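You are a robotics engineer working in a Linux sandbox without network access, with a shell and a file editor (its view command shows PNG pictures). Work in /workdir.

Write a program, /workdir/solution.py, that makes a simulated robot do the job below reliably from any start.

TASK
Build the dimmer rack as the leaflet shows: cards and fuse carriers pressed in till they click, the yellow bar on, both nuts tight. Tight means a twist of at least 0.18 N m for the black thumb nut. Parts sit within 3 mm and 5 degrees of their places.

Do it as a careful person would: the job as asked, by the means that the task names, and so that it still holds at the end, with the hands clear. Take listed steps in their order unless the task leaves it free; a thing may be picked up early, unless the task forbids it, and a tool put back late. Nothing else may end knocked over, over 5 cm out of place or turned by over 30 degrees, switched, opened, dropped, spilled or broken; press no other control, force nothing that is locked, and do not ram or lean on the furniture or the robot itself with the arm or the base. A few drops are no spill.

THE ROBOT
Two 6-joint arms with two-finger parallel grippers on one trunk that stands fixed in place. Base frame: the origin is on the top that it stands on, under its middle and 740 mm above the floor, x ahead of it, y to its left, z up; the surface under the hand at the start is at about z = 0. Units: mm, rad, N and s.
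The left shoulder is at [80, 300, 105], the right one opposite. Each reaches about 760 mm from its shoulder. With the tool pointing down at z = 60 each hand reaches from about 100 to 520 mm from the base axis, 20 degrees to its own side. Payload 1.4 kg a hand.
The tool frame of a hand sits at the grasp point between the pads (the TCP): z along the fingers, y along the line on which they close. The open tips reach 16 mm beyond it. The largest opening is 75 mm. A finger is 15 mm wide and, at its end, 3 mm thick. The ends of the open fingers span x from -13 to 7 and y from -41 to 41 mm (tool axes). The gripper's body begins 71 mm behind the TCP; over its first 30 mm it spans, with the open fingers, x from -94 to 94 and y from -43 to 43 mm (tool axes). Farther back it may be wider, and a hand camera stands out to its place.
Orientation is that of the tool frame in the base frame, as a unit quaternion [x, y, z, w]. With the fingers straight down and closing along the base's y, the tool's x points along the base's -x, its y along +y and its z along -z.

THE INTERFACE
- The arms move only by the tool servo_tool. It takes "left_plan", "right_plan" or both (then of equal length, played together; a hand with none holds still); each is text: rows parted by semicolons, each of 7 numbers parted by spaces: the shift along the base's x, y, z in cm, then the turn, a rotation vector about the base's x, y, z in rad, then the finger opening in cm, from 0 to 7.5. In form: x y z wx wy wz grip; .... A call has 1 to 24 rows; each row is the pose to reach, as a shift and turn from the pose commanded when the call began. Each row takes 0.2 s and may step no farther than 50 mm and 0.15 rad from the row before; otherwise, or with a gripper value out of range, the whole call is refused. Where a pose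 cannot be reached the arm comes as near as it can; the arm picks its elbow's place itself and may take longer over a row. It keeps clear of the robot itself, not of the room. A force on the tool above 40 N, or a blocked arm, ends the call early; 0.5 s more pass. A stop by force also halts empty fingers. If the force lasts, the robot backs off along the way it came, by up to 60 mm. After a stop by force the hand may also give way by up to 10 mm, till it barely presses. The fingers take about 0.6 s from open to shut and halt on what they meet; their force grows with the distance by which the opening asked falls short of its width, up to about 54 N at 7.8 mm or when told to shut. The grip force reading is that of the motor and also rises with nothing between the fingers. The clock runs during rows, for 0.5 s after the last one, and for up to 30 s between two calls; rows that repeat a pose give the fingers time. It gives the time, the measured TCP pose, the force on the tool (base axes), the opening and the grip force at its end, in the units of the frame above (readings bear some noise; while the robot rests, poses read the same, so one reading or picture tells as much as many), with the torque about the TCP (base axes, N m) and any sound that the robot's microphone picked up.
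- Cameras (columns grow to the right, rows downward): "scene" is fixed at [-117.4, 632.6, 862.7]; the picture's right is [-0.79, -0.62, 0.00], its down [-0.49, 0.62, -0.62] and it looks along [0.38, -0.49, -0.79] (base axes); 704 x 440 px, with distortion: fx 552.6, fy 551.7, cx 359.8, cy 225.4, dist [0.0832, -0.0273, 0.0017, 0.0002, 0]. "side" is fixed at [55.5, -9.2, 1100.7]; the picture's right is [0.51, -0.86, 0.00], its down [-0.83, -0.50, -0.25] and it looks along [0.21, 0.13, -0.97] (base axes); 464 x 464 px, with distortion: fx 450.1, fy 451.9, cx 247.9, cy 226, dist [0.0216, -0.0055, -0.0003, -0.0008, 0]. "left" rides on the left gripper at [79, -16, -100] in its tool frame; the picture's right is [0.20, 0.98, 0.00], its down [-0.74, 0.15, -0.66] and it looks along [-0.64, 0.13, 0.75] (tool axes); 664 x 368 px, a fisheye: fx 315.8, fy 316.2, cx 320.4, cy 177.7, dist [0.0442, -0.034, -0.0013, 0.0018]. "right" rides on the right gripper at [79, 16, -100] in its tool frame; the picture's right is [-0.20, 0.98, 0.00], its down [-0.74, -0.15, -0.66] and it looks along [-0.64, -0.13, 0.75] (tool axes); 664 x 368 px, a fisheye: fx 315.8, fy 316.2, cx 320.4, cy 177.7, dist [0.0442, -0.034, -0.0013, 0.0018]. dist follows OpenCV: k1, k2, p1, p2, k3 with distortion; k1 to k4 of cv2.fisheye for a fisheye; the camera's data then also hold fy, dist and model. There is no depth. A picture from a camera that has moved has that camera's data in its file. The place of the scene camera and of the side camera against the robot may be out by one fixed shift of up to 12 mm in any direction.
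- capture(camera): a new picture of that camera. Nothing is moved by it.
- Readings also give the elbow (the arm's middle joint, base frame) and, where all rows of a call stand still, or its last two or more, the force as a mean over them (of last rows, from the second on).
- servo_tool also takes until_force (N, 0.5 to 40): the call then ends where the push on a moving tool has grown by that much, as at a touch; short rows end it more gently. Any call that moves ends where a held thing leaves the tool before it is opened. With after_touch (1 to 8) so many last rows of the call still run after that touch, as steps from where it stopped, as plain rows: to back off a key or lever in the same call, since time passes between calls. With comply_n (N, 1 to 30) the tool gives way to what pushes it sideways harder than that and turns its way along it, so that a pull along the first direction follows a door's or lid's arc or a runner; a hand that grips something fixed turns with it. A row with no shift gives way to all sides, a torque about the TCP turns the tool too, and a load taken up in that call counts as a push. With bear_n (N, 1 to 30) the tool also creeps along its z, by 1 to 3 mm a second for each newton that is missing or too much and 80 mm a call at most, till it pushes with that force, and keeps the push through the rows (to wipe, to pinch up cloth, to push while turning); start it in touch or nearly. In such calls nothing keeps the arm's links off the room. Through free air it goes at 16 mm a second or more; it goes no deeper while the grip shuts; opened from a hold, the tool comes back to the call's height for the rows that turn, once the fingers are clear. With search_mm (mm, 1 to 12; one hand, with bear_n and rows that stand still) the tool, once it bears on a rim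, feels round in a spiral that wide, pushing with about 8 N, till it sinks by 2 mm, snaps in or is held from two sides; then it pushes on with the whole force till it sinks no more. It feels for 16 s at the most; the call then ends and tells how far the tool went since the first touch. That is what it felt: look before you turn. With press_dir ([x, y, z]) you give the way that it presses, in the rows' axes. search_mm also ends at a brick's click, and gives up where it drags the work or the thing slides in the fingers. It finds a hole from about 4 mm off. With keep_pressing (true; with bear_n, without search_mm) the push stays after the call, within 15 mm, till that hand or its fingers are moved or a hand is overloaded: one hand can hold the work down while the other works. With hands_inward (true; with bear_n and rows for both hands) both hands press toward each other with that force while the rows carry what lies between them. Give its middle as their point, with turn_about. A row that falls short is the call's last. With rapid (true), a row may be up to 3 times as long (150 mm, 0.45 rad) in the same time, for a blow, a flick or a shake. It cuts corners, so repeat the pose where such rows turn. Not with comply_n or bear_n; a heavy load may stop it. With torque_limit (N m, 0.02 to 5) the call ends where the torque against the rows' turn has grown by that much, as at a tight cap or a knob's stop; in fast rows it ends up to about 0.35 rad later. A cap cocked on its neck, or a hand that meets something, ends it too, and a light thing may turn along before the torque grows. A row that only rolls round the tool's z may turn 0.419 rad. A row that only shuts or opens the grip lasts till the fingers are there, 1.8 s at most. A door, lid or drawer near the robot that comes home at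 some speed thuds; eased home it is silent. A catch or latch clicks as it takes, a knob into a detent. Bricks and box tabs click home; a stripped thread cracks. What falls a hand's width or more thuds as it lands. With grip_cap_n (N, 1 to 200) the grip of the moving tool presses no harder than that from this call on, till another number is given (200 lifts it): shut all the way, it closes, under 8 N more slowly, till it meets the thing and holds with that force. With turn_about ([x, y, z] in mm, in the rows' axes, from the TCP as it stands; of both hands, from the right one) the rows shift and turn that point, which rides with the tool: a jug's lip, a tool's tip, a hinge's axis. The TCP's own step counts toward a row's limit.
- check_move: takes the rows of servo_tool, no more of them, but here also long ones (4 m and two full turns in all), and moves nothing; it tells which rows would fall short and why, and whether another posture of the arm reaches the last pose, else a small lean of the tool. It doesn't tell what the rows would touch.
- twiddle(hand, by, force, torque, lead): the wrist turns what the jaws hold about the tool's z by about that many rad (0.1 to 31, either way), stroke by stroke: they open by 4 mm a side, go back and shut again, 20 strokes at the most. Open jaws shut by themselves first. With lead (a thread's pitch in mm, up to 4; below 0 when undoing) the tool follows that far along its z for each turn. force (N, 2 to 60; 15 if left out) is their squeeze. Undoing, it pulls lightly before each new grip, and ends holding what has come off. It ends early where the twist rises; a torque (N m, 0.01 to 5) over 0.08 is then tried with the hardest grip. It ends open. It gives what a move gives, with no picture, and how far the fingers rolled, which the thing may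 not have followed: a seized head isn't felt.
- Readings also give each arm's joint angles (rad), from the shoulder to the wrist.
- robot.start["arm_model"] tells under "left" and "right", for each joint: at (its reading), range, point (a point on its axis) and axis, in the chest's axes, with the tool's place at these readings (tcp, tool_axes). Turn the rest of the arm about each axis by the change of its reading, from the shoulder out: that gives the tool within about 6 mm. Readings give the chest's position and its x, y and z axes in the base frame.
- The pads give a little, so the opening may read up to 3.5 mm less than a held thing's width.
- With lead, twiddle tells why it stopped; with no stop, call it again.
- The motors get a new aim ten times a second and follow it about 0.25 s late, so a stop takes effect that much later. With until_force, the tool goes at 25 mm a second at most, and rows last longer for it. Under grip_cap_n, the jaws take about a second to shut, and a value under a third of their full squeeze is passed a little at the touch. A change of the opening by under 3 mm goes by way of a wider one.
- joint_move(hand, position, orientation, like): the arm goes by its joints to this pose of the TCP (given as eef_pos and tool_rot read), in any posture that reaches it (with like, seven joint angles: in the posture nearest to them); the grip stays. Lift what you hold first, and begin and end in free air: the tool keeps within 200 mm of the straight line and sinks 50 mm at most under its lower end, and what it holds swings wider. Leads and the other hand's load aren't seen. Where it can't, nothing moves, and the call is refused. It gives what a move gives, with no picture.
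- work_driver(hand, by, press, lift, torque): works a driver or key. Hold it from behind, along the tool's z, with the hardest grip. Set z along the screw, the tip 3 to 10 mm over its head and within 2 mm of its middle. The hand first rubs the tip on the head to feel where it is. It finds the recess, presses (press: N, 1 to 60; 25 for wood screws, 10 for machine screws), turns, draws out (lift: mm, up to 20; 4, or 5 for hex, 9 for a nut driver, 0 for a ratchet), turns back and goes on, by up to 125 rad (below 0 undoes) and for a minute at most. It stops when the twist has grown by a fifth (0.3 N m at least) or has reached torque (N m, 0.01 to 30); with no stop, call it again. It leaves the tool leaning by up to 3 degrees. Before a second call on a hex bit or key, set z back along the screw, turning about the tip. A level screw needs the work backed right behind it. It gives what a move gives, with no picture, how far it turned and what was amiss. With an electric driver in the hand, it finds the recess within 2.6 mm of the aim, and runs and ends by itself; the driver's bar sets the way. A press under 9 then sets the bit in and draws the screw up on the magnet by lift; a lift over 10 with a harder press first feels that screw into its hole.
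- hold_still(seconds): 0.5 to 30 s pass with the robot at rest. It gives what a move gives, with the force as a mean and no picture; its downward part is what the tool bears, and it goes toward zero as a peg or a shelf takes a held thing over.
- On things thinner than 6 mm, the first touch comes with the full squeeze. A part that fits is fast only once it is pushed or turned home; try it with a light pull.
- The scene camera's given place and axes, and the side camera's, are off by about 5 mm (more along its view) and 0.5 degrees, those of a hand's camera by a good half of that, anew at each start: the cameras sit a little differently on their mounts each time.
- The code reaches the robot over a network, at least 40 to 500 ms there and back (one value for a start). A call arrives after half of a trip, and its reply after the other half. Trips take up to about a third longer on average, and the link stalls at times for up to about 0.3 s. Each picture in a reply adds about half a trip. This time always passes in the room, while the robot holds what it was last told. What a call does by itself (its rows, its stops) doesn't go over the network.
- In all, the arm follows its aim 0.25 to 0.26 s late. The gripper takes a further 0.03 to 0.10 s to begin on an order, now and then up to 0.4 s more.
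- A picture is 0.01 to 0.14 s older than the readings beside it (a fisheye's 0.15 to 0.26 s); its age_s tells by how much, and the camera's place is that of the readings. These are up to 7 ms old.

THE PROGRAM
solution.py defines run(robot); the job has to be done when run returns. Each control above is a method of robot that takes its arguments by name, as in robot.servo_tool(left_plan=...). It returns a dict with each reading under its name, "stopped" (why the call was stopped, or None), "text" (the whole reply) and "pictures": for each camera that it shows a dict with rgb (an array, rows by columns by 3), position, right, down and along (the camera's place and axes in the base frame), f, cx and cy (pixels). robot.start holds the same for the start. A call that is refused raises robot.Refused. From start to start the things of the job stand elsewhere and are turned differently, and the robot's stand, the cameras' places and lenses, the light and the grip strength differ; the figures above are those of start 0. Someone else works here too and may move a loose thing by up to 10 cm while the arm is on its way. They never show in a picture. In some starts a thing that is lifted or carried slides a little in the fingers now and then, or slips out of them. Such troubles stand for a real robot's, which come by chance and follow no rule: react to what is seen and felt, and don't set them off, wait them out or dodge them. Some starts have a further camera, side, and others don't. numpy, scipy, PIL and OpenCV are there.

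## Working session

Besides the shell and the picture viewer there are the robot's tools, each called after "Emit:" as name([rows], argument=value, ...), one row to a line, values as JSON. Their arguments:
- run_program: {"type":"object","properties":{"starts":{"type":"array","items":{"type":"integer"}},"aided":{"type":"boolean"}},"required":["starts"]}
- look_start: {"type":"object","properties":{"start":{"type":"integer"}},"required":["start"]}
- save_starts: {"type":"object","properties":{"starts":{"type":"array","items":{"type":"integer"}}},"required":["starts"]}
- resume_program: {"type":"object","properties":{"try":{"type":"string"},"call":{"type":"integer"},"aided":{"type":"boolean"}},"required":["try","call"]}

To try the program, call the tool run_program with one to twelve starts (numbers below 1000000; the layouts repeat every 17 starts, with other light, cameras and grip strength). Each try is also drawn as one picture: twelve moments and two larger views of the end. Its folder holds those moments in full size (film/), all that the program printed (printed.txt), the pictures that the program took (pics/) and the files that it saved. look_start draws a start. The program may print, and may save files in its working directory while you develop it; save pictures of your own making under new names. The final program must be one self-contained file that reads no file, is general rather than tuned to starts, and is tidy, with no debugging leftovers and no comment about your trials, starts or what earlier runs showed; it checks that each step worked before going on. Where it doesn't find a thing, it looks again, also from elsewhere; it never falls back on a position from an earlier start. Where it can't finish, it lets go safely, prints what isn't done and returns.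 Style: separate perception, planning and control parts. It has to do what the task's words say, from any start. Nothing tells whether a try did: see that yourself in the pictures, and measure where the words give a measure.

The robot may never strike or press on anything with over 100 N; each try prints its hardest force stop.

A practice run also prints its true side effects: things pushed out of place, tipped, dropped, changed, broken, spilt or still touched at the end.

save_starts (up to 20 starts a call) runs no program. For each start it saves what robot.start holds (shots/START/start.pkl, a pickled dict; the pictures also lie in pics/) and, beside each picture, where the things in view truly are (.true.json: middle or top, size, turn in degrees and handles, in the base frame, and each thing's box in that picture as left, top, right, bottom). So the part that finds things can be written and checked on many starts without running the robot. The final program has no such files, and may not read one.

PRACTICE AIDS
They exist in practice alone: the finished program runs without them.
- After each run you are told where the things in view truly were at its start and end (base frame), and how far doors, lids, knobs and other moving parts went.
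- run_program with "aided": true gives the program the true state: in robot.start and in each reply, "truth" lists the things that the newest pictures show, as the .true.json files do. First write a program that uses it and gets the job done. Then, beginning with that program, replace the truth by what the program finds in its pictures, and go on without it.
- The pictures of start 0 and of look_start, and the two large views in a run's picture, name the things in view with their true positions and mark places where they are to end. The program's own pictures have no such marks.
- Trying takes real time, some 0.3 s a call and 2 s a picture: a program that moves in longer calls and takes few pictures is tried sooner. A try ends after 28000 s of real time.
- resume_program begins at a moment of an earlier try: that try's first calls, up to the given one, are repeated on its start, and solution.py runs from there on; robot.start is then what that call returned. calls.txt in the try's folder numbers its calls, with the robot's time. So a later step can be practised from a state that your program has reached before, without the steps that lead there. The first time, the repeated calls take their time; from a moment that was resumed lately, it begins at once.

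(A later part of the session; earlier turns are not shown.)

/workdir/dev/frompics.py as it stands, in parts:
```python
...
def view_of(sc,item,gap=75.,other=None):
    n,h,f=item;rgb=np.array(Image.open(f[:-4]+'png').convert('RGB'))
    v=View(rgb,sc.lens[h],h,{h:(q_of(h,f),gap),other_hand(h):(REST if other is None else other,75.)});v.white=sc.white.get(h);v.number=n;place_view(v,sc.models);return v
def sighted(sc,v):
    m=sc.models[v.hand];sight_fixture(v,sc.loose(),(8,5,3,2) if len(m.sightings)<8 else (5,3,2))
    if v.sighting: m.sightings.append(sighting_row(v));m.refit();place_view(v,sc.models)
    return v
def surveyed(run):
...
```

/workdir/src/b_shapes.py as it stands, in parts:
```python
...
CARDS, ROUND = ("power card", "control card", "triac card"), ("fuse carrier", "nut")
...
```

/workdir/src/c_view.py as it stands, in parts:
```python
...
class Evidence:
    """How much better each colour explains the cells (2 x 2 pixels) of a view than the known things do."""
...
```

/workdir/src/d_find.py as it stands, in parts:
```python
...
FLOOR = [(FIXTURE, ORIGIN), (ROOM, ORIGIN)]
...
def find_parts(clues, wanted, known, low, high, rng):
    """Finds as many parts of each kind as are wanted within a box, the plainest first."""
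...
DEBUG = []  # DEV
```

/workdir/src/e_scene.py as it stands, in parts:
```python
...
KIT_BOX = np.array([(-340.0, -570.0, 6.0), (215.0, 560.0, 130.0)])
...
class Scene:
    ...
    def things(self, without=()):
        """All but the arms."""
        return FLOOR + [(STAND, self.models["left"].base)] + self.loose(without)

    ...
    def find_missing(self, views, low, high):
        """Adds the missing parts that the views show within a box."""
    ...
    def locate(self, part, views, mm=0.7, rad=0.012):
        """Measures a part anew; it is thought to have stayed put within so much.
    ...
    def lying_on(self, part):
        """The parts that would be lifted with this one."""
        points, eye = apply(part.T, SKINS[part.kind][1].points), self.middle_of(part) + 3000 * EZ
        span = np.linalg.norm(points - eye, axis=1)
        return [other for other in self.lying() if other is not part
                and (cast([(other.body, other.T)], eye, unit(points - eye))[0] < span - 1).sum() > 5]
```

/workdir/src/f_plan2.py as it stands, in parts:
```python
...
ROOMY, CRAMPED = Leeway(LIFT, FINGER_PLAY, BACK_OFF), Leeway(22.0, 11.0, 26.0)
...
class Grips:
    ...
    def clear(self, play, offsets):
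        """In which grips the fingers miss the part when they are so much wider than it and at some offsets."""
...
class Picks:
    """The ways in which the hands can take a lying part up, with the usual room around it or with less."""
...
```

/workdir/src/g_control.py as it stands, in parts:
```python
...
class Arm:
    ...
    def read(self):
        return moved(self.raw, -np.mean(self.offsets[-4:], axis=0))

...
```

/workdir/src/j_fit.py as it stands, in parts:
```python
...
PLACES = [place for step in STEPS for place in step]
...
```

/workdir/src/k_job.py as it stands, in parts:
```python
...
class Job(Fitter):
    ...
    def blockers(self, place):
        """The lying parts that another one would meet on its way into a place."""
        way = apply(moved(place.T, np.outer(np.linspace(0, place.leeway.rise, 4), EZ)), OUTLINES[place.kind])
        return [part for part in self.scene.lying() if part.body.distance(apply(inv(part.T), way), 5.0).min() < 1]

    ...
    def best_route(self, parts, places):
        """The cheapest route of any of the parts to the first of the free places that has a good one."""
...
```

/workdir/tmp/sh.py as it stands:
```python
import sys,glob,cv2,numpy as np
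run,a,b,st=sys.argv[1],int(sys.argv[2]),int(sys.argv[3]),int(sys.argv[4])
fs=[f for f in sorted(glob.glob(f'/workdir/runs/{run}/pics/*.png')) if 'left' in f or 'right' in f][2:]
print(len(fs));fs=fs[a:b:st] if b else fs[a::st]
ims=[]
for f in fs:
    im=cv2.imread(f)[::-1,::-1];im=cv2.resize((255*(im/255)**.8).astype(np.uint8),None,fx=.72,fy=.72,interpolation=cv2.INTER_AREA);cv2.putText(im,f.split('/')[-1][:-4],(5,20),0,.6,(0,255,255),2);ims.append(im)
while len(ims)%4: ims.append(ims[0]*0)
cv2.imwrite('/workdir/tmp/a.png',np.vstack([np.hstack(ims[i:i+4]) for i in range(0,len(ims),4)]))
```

View /workdir/tmp/a.png

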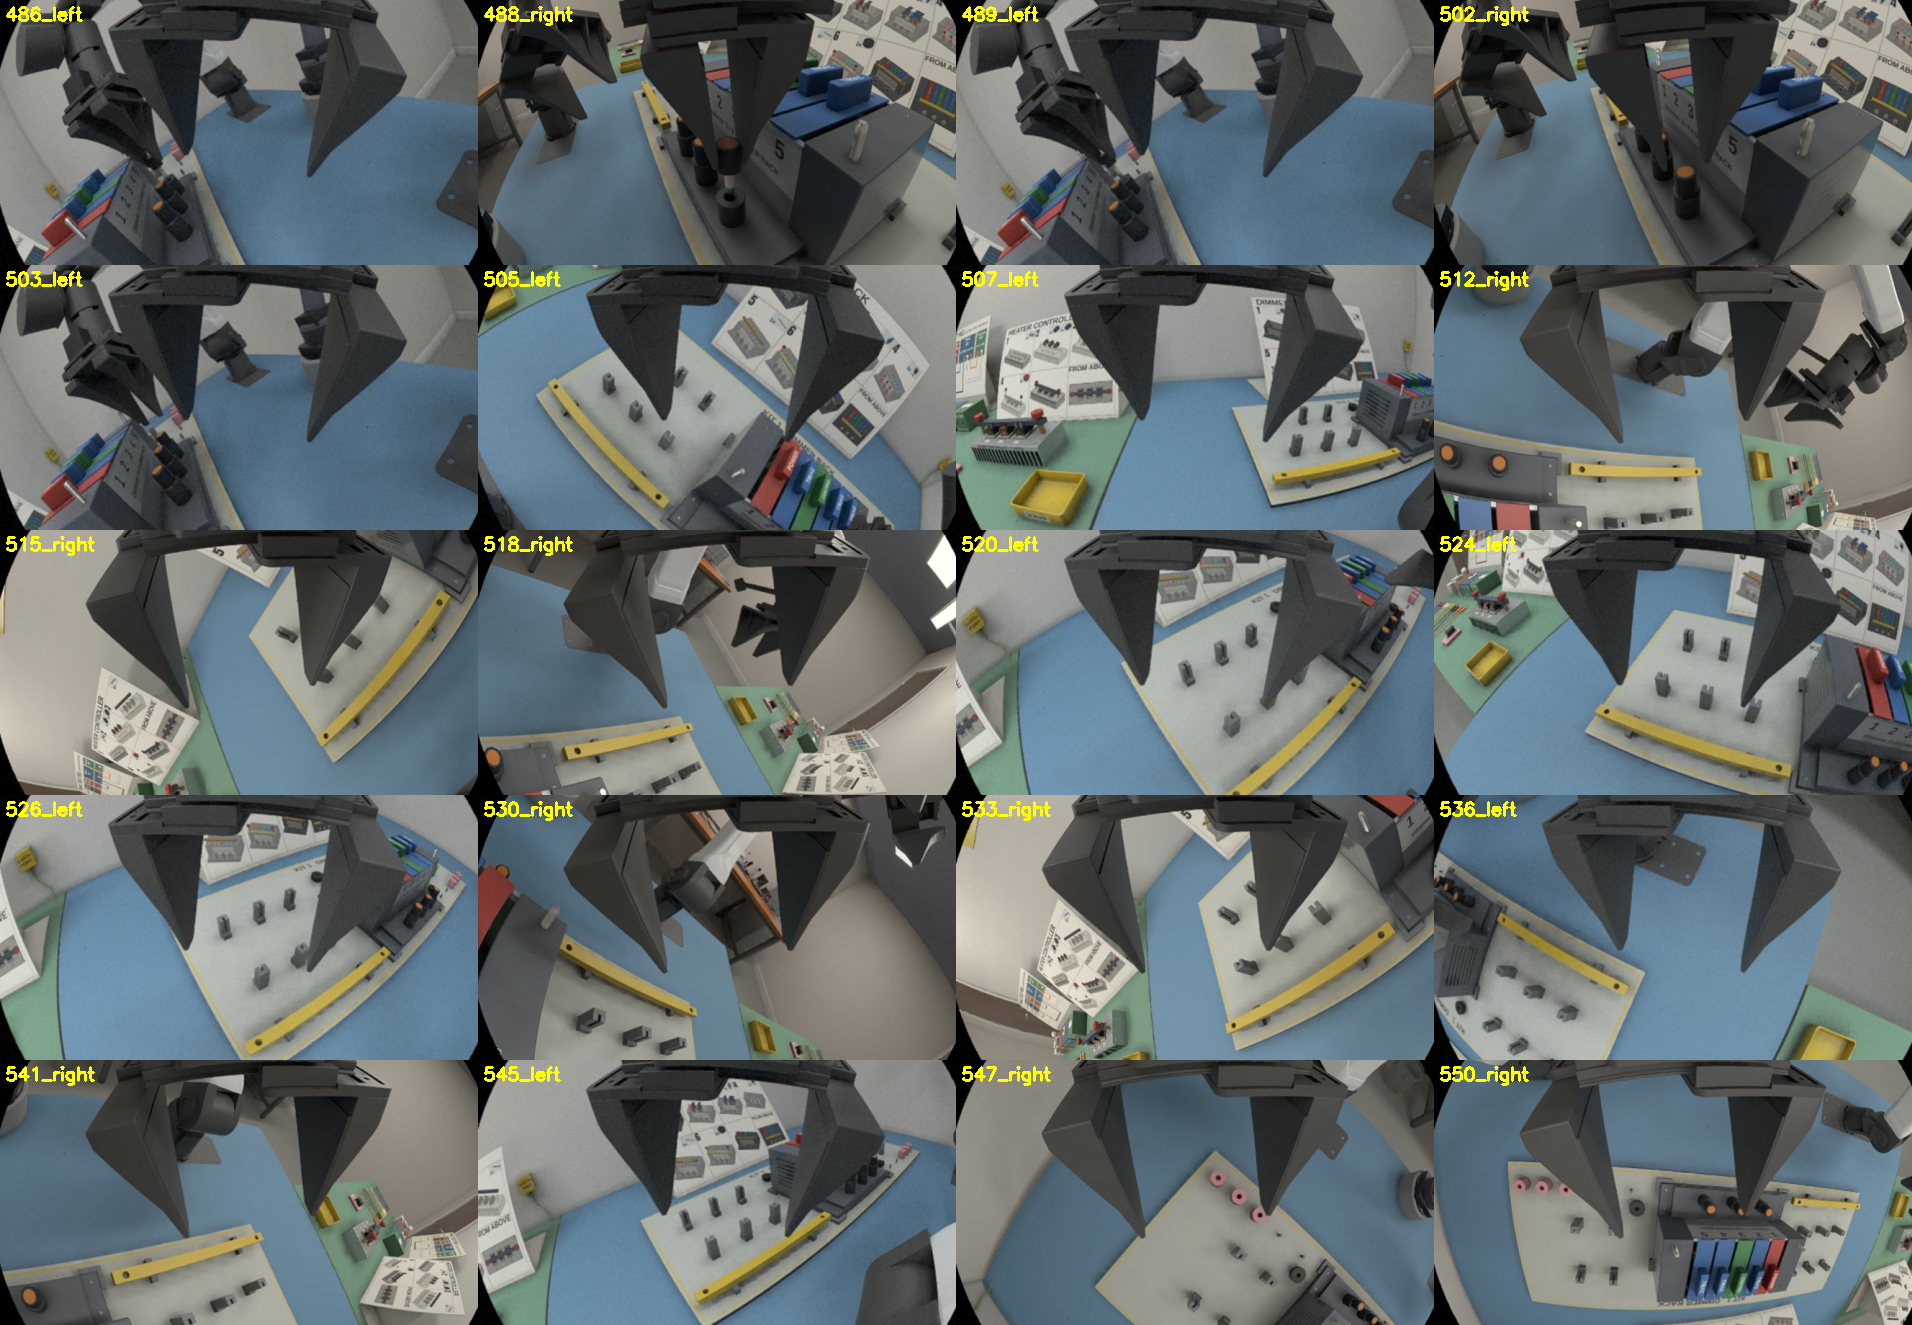

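```bash
cd /workdir; cat src/f_plan2.py
```

```text
# =====================================================================================
# Planning, part 2: grips, and ways to change the grip on the way to a part's place
# =====================================================================================

BACK_OFF, FINGER_PLAY, LIFT, NUT_WIDTH, STROKE_STEP = 45.0, 16.0, 40.0, 26.0, 0.1
HANDOVER_COST, LAY_COST, DEAD_END = 1.5, 2.0, 10.0
SKEWS, TOUCH_RISE = (0.0, 0.2, -0.2, 0.4, -0.4), 25.0

# The room that a hand takes at a part: how far it rises with it, and how far it opens and draws back without it.
Leeway = collections.namedtuple("Leeway", "rise play back")
ROOMY, CRAMPED = Leeway(LIFT, FINGER_PLAY, BACK_OFF), Leeway(22.0, 11.0, 26.0)


def fan(low, high, step=10):
    return np.radians(np.arange(low, high + 1, step))


def backed(distances):
    return pose(p=np.multiply.outer(distances, -EZ))


WAY_IN = backed((-3, 0, 8, 16, 30))


def grip_sites(kind):
    """Where the fingers may close: middle, line of closing, width, way in, angles off that way,
    how far the tips pass the middle, cost, and whether the part can be fitted in this grip."""
    if kind == "fuse carrier":
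        return [((0, 0, 31), EY, 16.0, -EZ, fan(0, 180, 7.5), (2, 4.5, 7), 0.0, True),
                ((0, 0, 12), EY, 7.0, -EZ, fan(60, 180, 15), (3, 5), 0.8, False)]
    if kind == "nut":
        return [((0, 0, 10), EY, NUT_WIDTH, -EZ, fan(0, 15, 7.5), (4, 6), 0.0, True),
                ((0, 0, 10), EY, NUT_WIDTH, -EZ, fan(30, 180, 15), (3, 5.5), 0.2, False)]
    if kind == "bar":
        return ([((0, y, 5), EX, 14.0, -EZ, fan(-50, 50), (0, 2.5), abs(y) / 40, True) for y in (-30, -15, 0, 15, 30)]
                + [((0, y, 5), EZ, 10.0, EX, fan(-180, 150, 30), (3,), 1.0, False) for y in (-30, 30)])
    sites = [(HANDLE + x * EX, EY, 2 * HANDLE_HALF[1], -EZ, fan(-90, 90), (2, 4, 6, 9), abs(x) / 40, True)
             for x in (-8, 0, 8)]
    sites.append((HANDLE, EX, 2 * HANDLE_HALF[0], -EZ, fan(-90, 90), (3, 6, 9), 0.6, True))
    from_behind = np.r_[fan(-130, -90), fan(90, 130)]
    sites.append((HANDLE + 7 * EZ, EX, 2 * HANDLE_HALF[0], -EZ, from_behind, (3, 6), 1.0, False))
    for side in (1, -1):
        sites += [((x, 7 * side, 79), EZ, 2.0, -side * EY, fan(-45, 45, 15), (1, 3.5), 0.6, False)
                  for x in (-42, -26, 45)]
        sites += [((43 * side, 0, z), EY, 2.0, -side * EX, fan(-60, 60, 15), (4, 10), 0.7, False)
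                  for z in (20, 40, 60)]
    return sites + [((x, 0, 15), EY, 2.0, EZ, fan(-45, 45, 15), (5,), 0.9, False) for x in (24, 40)]


class Grips:
    """Grips on a kind of part: the tool's pose in the part's axes, width, cost, and fitness for the last step."""

    def __init__(self, kind, T, width, cost, fits):
        self.kind, self.T, self.width, self.cost, self.fits = kind, T, width, cost, fits
        turns = 24 if kind in ROUND else 1
        self.symmetry = spin(EZ, np.arange(turns) * 2 * math.pi / turns)

    @classmethod
    def of(cls, kind):
        """All grips in which the gripper can come in without touching the part."""
        rows = []
        for middle, line, width, way, angles, depths, cost, fits in grip_sites(kind):
            for angle in angles:
                z = rot(line * angle) @ way
                rows += [(pose(frame(z, side * line), middle + (depth - REACH) * z), width,
                          cost + 0.06 * (max(depths) - depth), fits and abs(angle) < 1.2)
                         for depth in depths for side in (1, -1)]
        grips = cls(kind, *(np.array(column) for column in zip(*rows)))
        grips.cost += 0.8 * ~grips.clear(2.5, pose(p=[(4, 0, 3), (-4, 0, 3), (0, 0, 5)]))
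        tolerant = grips.clear(2.5, pose(p=[(0, 0, 3), (2, 0, 1), (-2, 0, 1)]))
        return grips.some(tolerant & grips.clear(FINGER_PLAY, WAY_IN))

    def some(self, which):
        return Grips(self.kind, self.T[which], self.width[which], self.cost[which], self.fits[which])

    def clear(self, play, offsets):
        """In which grips the fingers miss the part when they are so much wider than it and at some offsets."""
        free = np.ones(len(self.T), bool)
        for width in np.unique(self.width):
            balls, tools = gripper_balls(None, width + play), self.T[self.width == width] @ offsets[:, None]
            room = SHAPES[self.kind].distance(apply(tools, balls[:, :3])) - balls[:, 3]
            free[self.width == width] = room.min(axis=(0, 2)) > 0.5
        return free

    def askew(self, angle):
        """These grips with the fingers coming in askew, so that the part lines up with them only as they close."""
        turn = shift(z=PAD_Z) @ spin(EX, angle) @ shift(z=-PAD_Z - 6 * abs(angle))
        grips = Grips(self.kind, self.T @ turn, self.width, self.cost + 4 * abs(angle), self.fits)
        grips.cost[~grips.clear(CRAMPED.play, WAY_IN) | ((self.width + 10) * abs(angle) > 11.5)] = np.inf
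        return grips

    def shunning(self, bad):
        """These grips, at a higher cost for those that are like one of the given ones."""
        cost = self.cost
        for T in bad:
            distance, angle = gap_between(self.symmetry[:, None] @ self.T, T)
            cost = cost + 1.5 * (distance / 15 + angle / 0.4 < 1).any(axis=0)
        return Grips(self.kind, self.T, self.width, cost, self.fits)

    def plus(self, T, width, fits):
        """These grips and, last, one that a hand has now."""
        return Grips(self.kind, np.r_[self.T, [T]], np.r_[self.width, width], np.r_[self.cost, 0],
                     np.r_[self.fits, fits])


GRIPS = {kind: Grips.of(kind) for kind in SHAPES}
OUTLINES = {kind: np.r_[skins[0].points[::2], SHAPES[kind].edge[::3]] for kind, skins in SKINS.items()}


def load_balls(kind, hold):
    return np.c_[apply(hold, OUTLINES[kind]), np.zeros(len(OUTLINES[kind]))]


def strain(margin):
    """The cost of working near a joint's end."""
    return np.where(margin > 0.025, 1.5 * np.exp(-np.maximum(margin, 0) / 0.12), np.inf)


def squeeze(room):
    """The cost of working near an obstacle."""
    return np.where(room > 0.8, 2.0 * np.exp(-np.maximum(room, 0) / 3.0), np.inf)


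class Choices:
    """The grips that an arm can have on a part at some poses, coming in along the fingers or from above with it.
    For each, the cheapest first: number of the grip and of the pose, the tool's pose, and the cost."""

    def __init__(self, model, grips, poses, costs, obstacles, place_costs=0.0, leeway=ROOMY):
        usable, (rise, play, back) = np.flatnonzero(np.isfinite(costs)), leeway
        tools = poses[:, None, None] @ grips.symmetry[:: 1 if len(poses) == 1 else 3][:, None] @ grips.T[usable]
        place, _, grip = (index.ravel() for index in np.indices(tools.shape[:3]))
        tools, grip = tools.reshape(-1, 4, 4), usable[grip]
        balls = gripper_balls(None, 10.0)[::5]
        aloft = (tools[:, 2, :3] @ balls[:, :3].T + tools[:, 2, 3:] - balls[:, 3]).min(axis=1) > 0
        tools, grip, place = tools[aloft], grip[aloft], place[aloft]
        ways = np.concatenate([tools @ backed(np.linspace(0, back, 4))[:, None],
                               [moved(tools, rise * share * EZ) for share in (0, 0.12, 0.5, 1)]])
        cost = (costs[grip] + np.broadcast_to(place_costs, len(poses))[place]
                + strain(model.joints(ways[[0, 3, -1]])[1].min(axis=0)))
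        order = np.lexsort((cost, place))
        rank = np.arange(len(order)) - np.searchsorted(place[order], place[order])
        order = order[(rank < 1200 / len(poses)) & np.isfinite(cost[order])]
        for width in np.unique(grips.width[grip[order]]):
            some = order[grips.width[grip[order]] == width]
            room, extras = np.full(len(some), 15.0), (0, 0, back / 25, back / 12, 0, 0, 0, 2)
            for way, gap, extra in zip(ways, width + np.repeat([play, -1.0], 4), extras):
                live, balls = room > 0.8, gripper_balls(model.hand, gap)
                room[live] = np.minimum(room[live], arm_clearance(
                    model, model.joints(way[some[live]])[0], balls, obstacles, 15.0) - extra)
            cost[some] += squeeze(room)
        order = order[np.isfinite(cost[order])]
        order = order[np.argsort(cost[order])]
        self.grip, self.tool, self.cost = grip[order], tools[order], cost[order]
        self.by_grip, self.by_place = np.full(len(costs), np.inf), np.full(len(poses), np.inf)
        np.minimum.at(self.by_grip, self.grip, self.cost)
        np.minimum.at(self.by_place, place[order], self.cost)

    def tool_for(self, grip):
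        return self.tool[np.argmax(self.grip == grip)]


@functools.cache
def skewed_grips(kind, angle):
    return GRIPS[kind].askew(angle)


class Picks:
    """The ways in which the hands can take a lying part up, with the usual room around it or with less."""

    def __init__(self, models, part, obstacles, leeway):
        x, y, z = min(apply(part.T, part.body.corners), key=lambda corner: corner[2])
        in_rack = abs(x - SLOT_X) < 52 and abs(y) < 80
        self.leeway = leeway._replace(rise=max(leeway.rise, (RACK_TOP + 8 - z) * in_rack))
        variants = [GRIPS[part.kind]] if leeway is ROOMY else [skewed_grips(part.kind, angle) for angle in SKEWS]
        variants = [grips.shunning(part.bad_grips) for grips in variants]
        self.choices = {hand: [Choices(model, grips, part.T[None], grips.cost, obstacles, 0.0, self.leeway)
                               for grips in variants] for hand, model in models.items()}
        self.costs = {hand: np.min([choices.by_grip for choices in self.choices[hand]], axis=0) for hand in HANDS}

    def tool_for(self, hand, grip):
        return min(self.choices[hand], key=lambda choices: choices.by_grip[grip]).tool_for(grip)


def cheapest(costs, count):
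    """The numbers of a spread of the lowest costs."""
    order = np.argsort(costs)[:min(np.isfinite(costs).sum(), 5 * count)]
    return order[np.unique((np.linspace(0, 1, count) ** 1.5 * (len(order) - 1)).astype(int))] if len(order) else order


# How far back and how much wider than the part the taker's fingers are, then the giver's.
HANDOVER_STAGES = ([(0, -1.0, 0, -1.0)] + [(back, FINGER_PLAY, 0, -1.0) for back in (0, 20, BACK_OFF)]
                   + [(0, -1.0, back, FINGER_PLAY) for back in (0, 20, BACK_OFF)])


def crossing_grips(grips, taker, give_costs, take_costs):
    """Pairs of grips that two hands can have at once: cost, both grips, and the taker's pose from the giver's."""
    symmetry, pairs = grips.symmetry[::3] if grips.kind in ROUND else grips.symmetry, []
    for give in cheapest(give_costs, 30):
        takes = cheapest(take_costs, 24)
        relative = (inv(grips.T[give]) @ symmetry[:, None] @ grips.T[takes]).reshape(-1, 4, 4)
        takes, room = np.tile(takes, len(symmetry)), np.full(len(relative), 25.0)
        for width in np.unique(grips.width[takes]):
            for back, play, away, given in HANDOVER_STAGES:
                some, balls = (grips.width[takes] == width) & (room > 3), gripper_balls(taker, width + play)
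                things = gripper_things(backed(away), grips.width[give] + given) + [(CAMERA_ARM, backed(away))]
                room[some] = np.minimum(room[some], ball_clearance(
                    apply(relative[some] @ backed(back), balls[:, :3]), balls[:, 3], things, 25.0))
        costs = give_costs[give] + take_costs[takes] + squeeze(room / 4)
        pairs += [(cost, give, take, X) for cost, take, X in zip(costs, takes, relative) if np.isfinite(cost)]
    return sorted(pairs, key=lambda pair: pair[0])


def find_handover(models, giver, grips, give_costs, take_costs, obstacles, rng):
    """Where one hand passes a part to the other: cost, both grips and both tool poses. None if nowhere."""
    taker, options = other_hand(giver), []
    tools = models[giver].tool(rng.uniform(JOINT_LOW + 0.25, JOINT_HIGH - 0.25, (25000, 6)) * (0.7, 1, 1, 1, 0.85, 1))
    middle = (models[giver].base[:3, 3] + models[taker].base[:3, 3]) / 2 + (290, 0, 255)
    tools = tools[(abs(tools[:, :3, 3] - middle) < (120, 190, 75)).all(axis=1)]
    ends = backed((0, BACK_OFF))[:, None]
    own = strain(models[giver].joints(tools @ ends)[1].min(axis=0))
    for cost, give, take, X in crossing_grips(grips, taker, give_costs, take_costs)[:120]:
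        total = cost + own + strain(models[taker].joints(tools @ X @ ends)[1].min(axis=0))
        options += [(total[k], give, take, tools[k], tools[k] @ X) for k in np.argsort(total)[:5]
                    if np.isfinite(total[k])]
    for option in sorted(options, key=lambda option: option[0])[:150]:
        _, give, take, give_tool, take_tool = option
        give_q = models[giver].joints(give_tool @ ends[:, 0])[0]
        take_q = models[taker].joints(take_tool @ ends[:, 0])[0]
        balls = np.r_[gripper_balls(giver, 20.0), load_balls(grips.kind, inv(grips.T[give]))]
        links = models[giver].things(give_q[0], 0.0)[4:]
        if (arm_clearance(models[giver], give_q, balls, obstacles + models[taker].things(take_q[0], 0.0)[4:]).min() > 25
                and arm_clearance(models[taker], take_q, gripper_balls(taker, 40.0), obstacles + links).min() > 25):
            return option
    return None


RESTING_TURNS = {"power card": (89,), "control card": (81.4,), "triac card": (87,),
                 "fuse carrier": (90,), "nut": (0,), "bar": (0,)}


def resting_poses(kind, obstacles, rng, drop):
    """Poses in which a part can be laid down, with room around it and wholly on the board or on the mat.
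    If it may drop by some mm, they are that much higher, and less level."""
    body, count = SHAPES[kind], 1500
    turns = rot(rng.normal(0, 0.04 * drop, (count, 3))) @ axis_turn(2, rng.uniform(0, 2 * math.pi, count)) @ axis_turn(
        0, np.radians(rng.choice(RESTING_TURNS[kind], count)))
    poses = pose(turns, rng.uniform((-260, -480, 0), (130, 480, 0), (count, 3))) @ shift(*-body.middle)
    points = apply(poses, OUTLINES[kind][::3]) * (1, 1, 0)
    level = np.ptp(np.c_[above_floor(points * (1.05, 1.02, 0)), above_floor(points * (0.95, 0.98, 0))], axis=1) == 0
    roomy = ball_clearance(points + 22 * EZ, np.zeros(points.shape[1]), obstacles, 14.0) > 12
    return moved(poses, np.outer(drop - above_floor(apply(poses, body.corners)).min(axis=1), EZ))[level & roomy][:120]


class Route:
    """How a part gets on: the hand and grip that it starts with, and what that hand does with it next
    ("fit", "lay" or "pass") at which tool pose. For a pass, the other hand's grip and tool pose.
    For a part that still lies, the ways to take it up."""

    def __init__(self, cost, hand, grips, grip, action, tool, take=None, take_tool=None):
        self.cost, self.hand, self.grips, self.grip = cost, hand, grips, grip
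        self.action, self.tool, self.take, self.take_tool = action, tool, take, take_tool
        self.part = self.place = self.picks = None


def plan_route(models, grips, starts, place, obstacles, rng, aside, drop):
    """The cheapest route from grips that the hands can start with (their costs) to a part's place, or only aside
    to where it can be taken up later. None if there is no route."""
    def direct(action, ends, extra):
        totals = {hand: starts[hand] + ends[hand].by_grip + extra for hand in HANDS}
        return [Route(total.min(), hand, grips, total.argmin(), action, ends[hand].tool_for(total.argmin()))
                for hand, total in totals.items() if np.isfinite(total.min())]

    def passed(ends, extra):
        found = {hand: find_handover(models, hand, grips, starts[hand], ends[other_hand(hand)].by_grip, obstacles, rng)
                 for hand in HANDS if np.isfinite(starts[hand].min() + ends[other_hand(hand)].by_grip.min())}
        return [Route(f[0] + extra, hand, grips, f[1], "pass", f[3], f[2], f[4]) for hand, f in found.items() if f]

    def good(bound):
        return any(route.cost < bound for route in routes)

    if not any(np.isfinite(costs.min()) for costs in starts.values()):
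        return None
    fit_costs = np.where(grips.fits, grips.cost + 1.2 * np.arccos(-grips.T[:, 2, 2].clip(-1, 1)) ** 4, np.inf)
    fits = {hand: Choices(model, grips, place.T[None], fit_costs, obstacles, 0.0, place.leeway)
            for hand, model in models.items()}
    routes = [] if aside else direct("fit", fits, 0.0)
    if not aside and not good(HANDOVER_COST + 1.2):
        routes += passed(fits, HANDOVER_COST)
    stations = [] if good(LAY_COST + 2.5) else resting_poses(grips.kind, obstacles, rng, drop)
    if len(stations):
        worth = np.full(len(stations), DEAD_END)
        for hand in HANDS:
            by_other = grips.cost + HANDOVER_COST + fits[other_hand(hand)].by_grip.min() + 1
            onward = np.minimum(fits[hand].by_grip, by_other)
            worth = np.minimum(worth, Choices(models[hand], grips, stations, onward, obstacles).by_place)
        as_taken = {hand: np.where(np.isfinite(starts[hand]), 0, np.inf) for hand in HANDS}
        for costs in (as_taken, dict.fromkeys(HANDS, grips.cost)):
            lays = {hand: Choices(models[hand], grips, stations, costs[hand], obstacles, worth) for hand in HANDS}
            routes += direct("lay", lays, LAY_COST + drop / 4)
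            if good(DEAD_END):
                break
        else:
            routes += passed(lays, LAY_COST + HANDOVER_COST)
    return min(routes, key=lambda route: route.cost, default=None)


def plan_touch(models, part, slides, slide_costs, obstacles):
    """The best way to set a hand's shut fingertips on top of a part and to make one of some slides with it:
    the hand, its tool's pose and the slide. None if there is no way."""
    above = apply(part.T, part.body.middle) + 200 * EZ
    top = above - cast([(part.body, part.T)], above, -EZ[None])[0][0] * EZ
    leans = np.r_[[(0, 0, 0)], np.concatenate([lean * axis_turn(2, fan(0, 315, 45)) @ EX for lean in fan(12, 48, 12)])]
    turns = (rot(leans)[:, None] @ axis_turn(2, fan(0, 340, 20)) @ frame(-EZ, EY)).reshape(-1, 3, 3)
    tools, options = pose(turns, top) @ backed(REACH), []
    for hand, model in models.items():
        balls = gripper_balls(hand, 0.0)
        shank = balls[balls[:, 2] < 0]
        free = tools[(model.joints(tools)[1] > 0.025)
                     & (ball_clearance(apply(tools, shank[:, :3]), shank[:, 3], [(part.body, part.T)], 5.0) > 2)]
        for slide, slide_cost in zip(slides, slide_costs):
            cost = slide_cost + 8 * (1 + free[:, 2, 2])
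            for offset in (0 * slide, TOUCH_RISE * EZ, slide / 2, slide, slide + TOUCH_RISE * EZ):
                live = np.isfinite(cost)
                q, margin = model.joints(moved(free[live], offset))
                cost[live] += 0.3 * (strain(margin) + squeeze(arm_clearance(model, q, balls, obstacles, 15.0)))
            options += [(cost[k], hand, free[k], slide) for k in cheapest(cost, 1)]
    return min(options, key=lambda option: option[0])[1:] if options else None


def plan_drag(models, part, obstacles):
    """A touch that slides a lying part to where it can be picked up."""
    grips, points = GRIPS[part.kind], apply(part.T, OUTLINES[part.kind]) + 4 * EZ
    slides = np.concatenate([far * axis_turn(2, fan(0, 340, 20)) @ EX for far in (30, 55, 80)])
    swept = np.concatenate([points + share * slides[:, None] for share in (0.3, 0.65, 1.0, 1.2)], axis=1)
    slides = slides[ball_clearance(swept, np.zeros(swept.shape[1]), obstacles, 5.0) > 1]
    costs = np.array([min(Choices(model, grips, moved(part.T, slide)[None], grips.cost, obstacles).by_place[0]
                          for model in models.values()) + np.linalg.norm(slide) / 200 for slide in slides])
    best = cheapest(costs, 8)
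    return plan_touch(models, part, slides[best], costs[best], obstacles)


def plan_strokes(models, place, obstacles):
    """The longest turn, clockwise from above, that a hand can give a nut on its stud:
    the hand and its tool's poses along that turn, for the nut screwed home."""
    turns, heights, options = spin(EZ, -np.arange(0, 3 * math.pi, STROKE_STEP)), (0.0, place.rest + 6), []
    for hand, model in models.items():
        for lean in fan(-15, 15, 3.75):
            z = rot(lean * EY) @ -EZ
            tools = place.T @ turns @ pose(frame(z, EY), 10 * EZ + (4.5 - REACH) * z)
            q, margin = model.joints(np.array([moved(tools, height * EZ) for height in heights]))
            free = margin.min(axis=0) > 0.05
            free[free] = arm_clearance(model, q[0, free], gripper_balls(hand, NUT_WIDTH + FINGER_PLAY), obstacles) > 2
            runs = ndimage.label(free)[0]
            for run in range(1, runs.max() + 1):
                rows = np.flatnonzero(runs == run)
                rows = rows[max(len(rows) - 32, 0) // 2:][:32]
                worth = len(rows) - 6 * abs(lean) - 2 * strain(margin[:, rows]).mean()
                options.append((worth, hand, tools[rows]))
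    if not options or max(option[0] for option in options) < 5:
        raise Trouble("no hand can turn %s" % place.name)
    return max(options, key=lambda option: option[0])[1:]
```

```bash
cd /workdir; cat src/j_fit.py
```

```text
# =====================================================================================
# The job, part 3: fitting the parts
# =====================================================================================

PRESS_FORCES = (7.0, 12.0, 16.0, 20.0, 24.0, 27.0)
PITCH, RUN_SQUEEZE = 1.0, 35.0
SEATED_TORQUE, TIGHT_TORQUE, NUT_STIFFNESS = 0.15, 0.28, 0.7


class Place:
    """Where a part belongs. Above that: where it meets the rim of its hole, and where it rests before it is pressed or
    screwed home. Also the room that a hand takes there."""

    def __init__(self, name, kind, at, rim, rest):
        self.name, self.kind, self.T, self.rim, self.rest = name, kind, shift(*at), rim, rest
        self.leeway = Leeway(rim + 9.0, FINGER_PLAY, 14.0) if kind == "nut" else Leeway(rim + 14.0, 6.0, 35.0)

    def offset(self, T):
        """How far the top of a part is beside this place at the most, and how far above it."""
        top = SHAPES[self.kind].high[:, 2].max()
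        ends = np.array([(0.0, y, top) for _, y in STUDS] if self.kind == "bar" else [(0.0, 0.0, top)])
        points = apply(T, ends) - self.T[:3, 3]
        return np.linalg.norm(abs(points[:, :2]) - abs(ends[:, :2]), axis=1).max(), points[:, 2].max() - top

    def holds(self, T):
        """Whether a part at a pose has gone into this place, if not all the way."""
        beside, above = self.offset(T)
        return (beside < 4 and above < min(self.rest + 8, self.rim - 1) and T[2, 2] > 0.97
                and (self.kind not in CARDS or T[0, 0] > 0.9))


def slot(number, kind):
    return Place("the %s in slot %d" % (kind, number), kind, (SLOT_X, SLOT_Y[number - 1], SEAT_Z),
                 GUIDE_TOP - SEAT_Z - 8, 6.5)


STEPS = [[slot(3, "control card"), slot(1, "power card")],
         [slot(number, "triac card") for number in (2, 4, 5)],
         [Place("fuse carrier %d" % (k + 1), "fuse carrier", (x, y, SOCKET_TOP - 22), 22.0, 6.5)
          for k, (x, y) in enumerate(SOCKETS)],
         [Place("the bar", "bar", (STUDS[0][0], 0, RACK_TOP), STUD_TOP - RACK_TOP, 0.0)],
         [Place("nut %d" % (k + 1), "nut", (x, y, RACK_TOP + 10.5), STUD_TOP - RACK_TOP - 10.5, 6.0)
          for k, (x, y) in enumerate(STUDS)]]
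PLACES = [place for step in STEPS for place in step]


class Fitter(Handler):
    """Brings held parts into their places and makes them fast."""

    def views(self, arm, hands):
        views = [self.scene.look(hand) for hand in hands]
        return [view for view in views if view.sighting or view.hand == arm.hand]

    def height(self, arm, place):
        return place.offset(self.scene.pose_of(arm.load))[1]

    def hover(self, arm, T, hands):
        """Holds a part still at a pose, as the cameras see it."""
        for _ in range(3):
            arm.centre(T @ inv(arm.hold))
            self.check_hold(arm, self.views(arm, hands), 1.0, 0.03)
            off = apply(inv(T) @ self.scene.pose_of(arm.load), arm.load.body.corners) - arm.load.body.corners
            log('      hover', six(inv(T) @ self.scene.pose_of(arm.load)) * [1, 1, 1, 57, 57, 57])  # DEV
            if np.abs(off).max() < 1.8:
                break

    def enter(self, arm, place, T, hands, radius):
        """Feels the part into its hole and down to where it rests. Tells whether it has got there."""
        def tool_at(height):
            return moved(T, height * EZ) @ inv(arm.hold)

        if place.kind not in CARDS:
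            arm.stir(tool_at(place.rim), 5.0, radius, 1 / STUDS[0][1] if place.kind == "bar" else 0.0)
        arm.line(tool_at(max(place.rim - 11, place.rest - 2)), 15.0)
        log('      entered', place.offset(self.scene.pose_of(arm.load)), 'rim', place.rim, 'F', arm.force, true_near(arm))  # DEV
        if place.kind == "nut":
            self.check_hold(arm, self.views(arm, hands), 1.0, 0.03)
            beside, above = place.offset(self.scene.pose_of(arm.load))
            log('      nut seen', beside, above)  # DEV
            return beside < 1.8 and above < place.rest + 2
        if self.height(arm, place) > place.rim - 6:
            return False
        arm.line(tool_at(place.rest + 8), 40.0, until_force=10)
        arm.stir(tool_at(place.rest + 3), 5.0, 1.0, 0.0)
        log('      rests', place.offset(self.scene.pose_of(arm.load)), 'F', arm.force, true_near(arm))  # DEV
        return self.height(arm, place) < place.rest + 7

    def press(self, arm, part):
        """Bears down on a part, harder and harder till it clicks."""
        clicks = arm.clicks
        for force in PRESS_FORCES[:1 if part.kind == "bar" else None]:
            stopped = arm.push(force)
            log('      pressed', force, (0, arm.tool[2, 3]), 'F', arm.force, true_near(arm))  # DEV
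            if stopped or arm.clicks > clicks:
                break
        if not stopped:
            arm.push(force / 3)
        arm.push(0.0)
        part.clicked |= arm.clicks > clicks

    def fit(self, route):
        scene, arm, part, place = self.scene, self.arms[route.hand], route.part, route.place
        T, hands = route.tool @ arm.hold, [arm.hand]

        def look():
            views = self.watch(arm, place)
            hands.extend(view.hand for view in views)
            return views + [scene.look(arm.hand)]

        self.carry(arm, moved(route.tool, place.leeway.rise * EZ), look)
        try:
            for radius in (2.5, 2.5, 4.0, 3.0):
                self.hover(arm, moved(T, (place.rim + 5) * EZ), hands)
                if self.enter(arm, place, T, hands, radius):
                    break
                arm.line(moved(T, (place.rim + 7) * EZ) @ inv(arm.hold), 25.0)
            else:
                part.bad_grips.append(inv(arm.hold))
                arm.held_by = (arm.held_by[0], False)
                raise Trouble("%s doesn't go in" % place.name)
        except Trouble:
            arm.line(moved(T, place.leeway.rise * EZ) @ inv(arm.hold), 25.0)
            raise
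        if part.kind != "nut":
            self.press(arm, part)
        self.let_go(arm, place.leeway)
        above = self.confirm(part, place, moved(T, place.rest * (not part.clicked) * EZ), self.views(arm, hands))
        part.fast = (part.clicked or part.kind == "bar") and above < 2.5

    def confirm(self, part, place, T, views):
        """Makes sure that a part that has been let go is in its place, about at a pose. Gives its height there."""
        part.T, part.information, part.place = T, spring_at(part.body.middle, 1.5, 0.02), None
        seen = self.scene.locate(part, views, 2.0, 0.02)
        log('      confirm', place.name, seen, place.offset(part.T), part.clicked, true_near(None, part.T[:3, 3]))  # DEV
        if not seen or not place.holds(part.T):
            raise Trouble("%s hasn't stayed in" % place.name, self.scene.middle_of(part))
        above = place.offset(part.T)[1]
        part.T, part.place = pose(T[:3, :3], apply(place.T, above * (above > 2.5) * EZ)), place
        return above

    def press_home(self, part):
        """Presses a part that is in its place home with the fingertips. If it won't go, it has to be fitted anew."""
        place = part.place
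        touch = plan_touch(self.scene.models, part, np.zeros((1, 3)), [0.0], self.scene.things([part]))
        if touch:
            arm = self.arms[touch[0]]
            self.touch(arm, part, touch[1])
            self.press(arm, part)
            arm.line(moved(arm.aimed_tool, TOUCH_RISE * EZ), 40.0)
        T = pose(part.T[:3, :3], place.T[:3, 3]) if part.clicked else part.T
        part.fast = self.confirm(part, place, T, self.look_round([part], 2)) < 2.5 or part.clicked
        if not part.fast:
            part.place, part.stuck = None, True
            raise Trouble("%s doesn't go home" % place.name)

    def run_down(self, arm, tools, drags):
        """Turns a gripped nut along some tool poses. Tells whether it has met the bar."""
        if arm.follow(arm.joints(tools[1:]), 1.13, torque_limit=SEATED_TORQUE):
            return True
        drags.append(arm.torque[2])
        return drags[-1] - np.median(drags) > SEATED_TORQUE

    def tighten(self, arm, tools, drags):
        """Turns a gripped nut in ever smaller steps. Tells whether the wrist has felt that it is tight."""
        at, twists = 0.0, [0.0, 0.0]
        while min(twists[-2:]) < TIGHT_TORQUE:
            at += np.clip(0.7 * (TIGHT_TORQUE - twists[-1]) / NUT_STIFFNESS, 0.015, 0.2) / STROKE_STEP
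            if at > len(tools) - 1 or len(twists) > 30 or not gap_suits(arm.gap, NUT_WIDTH):
                return False
            arm.follow([arm.joints(blend(tools[int(at)], tools[math.ceil(at)], at % 1))], 0.5, rest=2)
            twists.append(arm.torque[2] - np.median(drags))
            log('      twist %.2f at %.2f' % (twists[-1], at * STROKE_STEP), true_near(arm))  # DEV
        return True

    def stroke(self, arm, tools, seated, drags):
        """Grips a nut, runs it down or tightens it, opens and turns back.
        Tells whether it has had the nut, how far it has turned and whether that is done."""
        arm.settle(tools[0], 1.5, 2)
        arm.grip(0.0, grip_cap_n=200 if seated else RUN_SQUEEZE)
        gripped = gap_suits(arm.gap, NUT_WIDTH)
        done = gripped and (self.tighten if seated else self.run_down)(arm, moved(tools, -1.5 * EZ), drags)
        last = np.argmin(gap_between(tools, arm.tool)[1])
        log('      stroke', 'gap', arm.gap, 'angle', last, 'M', arm.torque, 'F', arm.force, done, true_near(arm))  # DEV
        arm.grip(NUT_WIDTH + FINGER_PLAY, grip_cap_n=200)
        arm.follow(arm.joints(tools[last::-1]), 1.13)
        return gripped, last * STROKE_STEP, done

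    def screw(self, part):
        """Runs a nut down its stud, stroke by stroke, and tightens it."""
        scene, place = self.scene, part.place
        hand, tools = plan_strokes(scene.models, place, scene.things([part]))
        arm, height, middle = self.arms[hand], place.offset(part.T)[1], len(tools) // 2
        sunk = PITCH * STROKE_STEP * np.arange(len(tools))[:, None] / (2 * math.pi)
        log('   strokes', hand, len(tools), tools[0][:3, 2], true_near(None, part.T[:3, 3]))  # DEV
        self.park(self.arms[other_hand(hand)])
        self.travel_to(arm, moved(tools[middle], (height + place.leeway.back) * EZ), NUT_WIDTH + FINGER_PLAY)
        scene.look(hand)
        arm.line(moved(tools[middle], height * EZ), 30.0, until_force=12)
        arm.follow(arm.joints(moved(tools[middle::-1], height * EZ)))
        gripped, seated, tight, drags, left = True, False, False, [0.05], 2 * math.pi * (height + 3) / PITCH
        while gripped and left > 0 and not tight:
            gripped, angle, done = self.stroke(arm, moved(tools, (height - sunk) * EZ), seated, drags)
            seated, tight = done, seated and done
            left, height = left - max(angle, 1.0), max(height - PITCH * angle / (2 * math.pi), 0.0)
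        arm.follow(arm.joints(moved(tools[:middle + 1], height * EZ)))
        arm.line(moved(arm.aimed_tool, place.leeway.back * EZ), 40.0)
        above = self.confirm(part, place, moved(place.T, height * EZ), [scene.look(hand)])
        part.fast = tight and above < 2.5
        if left <= 0 and above > place.rest - 1.5:
            part.place, part.stuck = None, True
        if not part.fast:
            raise Trouble("%s isn't tight yet" % place.name)
```

```bash
cd /workdir; cat > tmp/e6.py <<'E'
exec(open('/workdir/dev/frompics.py').read())
job,sc,V,P=surveyed('030_start6802')
sc.find_missing(V,*KIT_BOX)
print(sc.leaflet[0][1][:3,3])
for pl in PLACES:
    if pl.kind in CARDS+('fuse carrier',):
        p=next(p for p in sc.parts if p.kind==pl.kind and not p.place);p.place=pl;p.T=pl.T;p.fast=True
bar=next(p for p in sc.parts if p.kind=='bar');pl=next(p for p in PLACES if p.kind=='bar')
print(bar.T, job.blockers(pl), sc.lying_on(bar))
for k in range(2):
    t=time.process_time();r=job.best_route([bar],[pl]);print(r and (r.cost,r.action,r.hand),time.process_time()-t)
for lw in (ROOMY,CRAMPED):
    pk=Picks(sc.models,bar,sc.things([bar]),lw);print({h:(np.isfinite(c).sum(),c.min()) for h,c in pk.costs.items()})
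for it in P:
    if it[0] in (505,507,512): V.append(sighted(sc,view_of(sc,it)))
print(sc.locate(bar,V[-3:],3.,.1),bar.T)
E
python3 tmp/e6.py | grep -v found
```

```text
[299.5  61.7   0. ]
[[   1.     -0.     -0.06 -119.5 ]
 [   0.      1.     -0.    252.42]
 [   0.06    0.      1.     18.34]
 [   0.      0.      0.      1.  ]] [] []
(np.float64(1.1409974453519443), 'fit', 'left') 0.2743646919999989
(np.float64(1.1409974453519443), 'fit', 'left') 0.2577089079999979
{'left': (np.int64(120), np.float64(0.09719593959672418)), 'right': (np.int64(8), np.float64(0.16699306456583002))}
{'left': (np.int64(141), np.float64(0.06229289948877579)), 'right': (np.int64(22), np.float64(0.10188327443760717))}
      locate bar gain 2.39 share 0.89 cells 2019 by [-0.57 -0.26  0.22 -0.02  3.81  0.1 ]
True [[   1.     -0.      0.01 -120.41]
 [   0.      1.     -0.    252.16]
 [  -0.01    0.      1.     18.51]
 [   0.      0.      0.      1.  ]]
```

```bash
cd /workdir; cat > tmp/e7.py <<'E'
exec(open('/workdir/dev/frompics.py').read())
job,sc,V,P=surveyed('030_start6802')
clues=[Evidence(v,FLOOR) for v in V]
for seed in range(14):
    DEBUG.clear();f=find_parts(clues,{'bar':1},[],*KIT_BOX,np.random.default_rng(seed))
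    print(seed,[round(np.degrees(np.arccos(g.T[2,2]))) for g in f],[(g[2],float(g[-1])) for g in DEBUG[0] if g[3]>.7],flush=True)
E
timeout 500 python3 tmp/e7.py | grep -v found; python3 tmp/sh.py 030_start6808 -32 0 1
```

```text
0 [2] [(2, 17.3), (2, 17.4), (1, 15.9), (2, 15.8), (2, 15.9), (1, 15.8)]
1 [2] [(2, 17.1), (2, 17.3), (1, 15.8), (1, 16.0), (1, 15.8), (2, 15.8)]
2 [2] [(2, 17.3), (2, 17.1), (1, 15.9), (2, 15.8), (1, 15.9), (2, 15.9)]
3 [2] [(2, 17.4), (2, 17.1), (1, 15.9), (2, 15.8), (1, 15.9), (2, 15.8)]
4 [2] [(2, 17.3), (2, 17.3), (1, 16.0), (1, 15.9), (1, 15.9), (0, 16.2)]
5 [2] [(2, 17.3), (2, 17.1), (2, 15.7), (2, 15.8), (1, 16.0), (0, 16.0)]
6 [2] [(2, 17.1), (71, 7.8), (1, 15.7), (1, 16.0), (2, 15.9), (2, 15.8)]
7 [2] [(2, 17.3), (2, 17.1), (1, 15.9), (1, 15.9), (1, 15.8), (2, 16.0)]
8 [2] [(2, 17.4), (2, 17.2), (2, 15.8), (1, 15.8), (0, 16.1), (36, 5.8)]
9 [2] [(2, 17.2), (71, 7.4), (2, 15.9), (2, 15.9), (1, 15.9), (1, 15.8)]
10 [2] [(2, 17.3), (2, 17.1), (1, 15.9), (1, 15.9), (1, 16.0), (0, 16.1)]
11 [2] [(2, 17.2), (2, 17.2), (1, 15.9), (2, 15.9), (1, 15.8), (71, 8.1)]
12 [2] [(2, 17.3), (2, 17.3), (1, 15.9), (71, 8.2), (2, 15.8), (1, 15.9)]
13 [2] [(2, 17.2), (2, 17.3), (1, 15.9), (2, 15.7), (1, 15.8), (72, 8.1)]
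204
```

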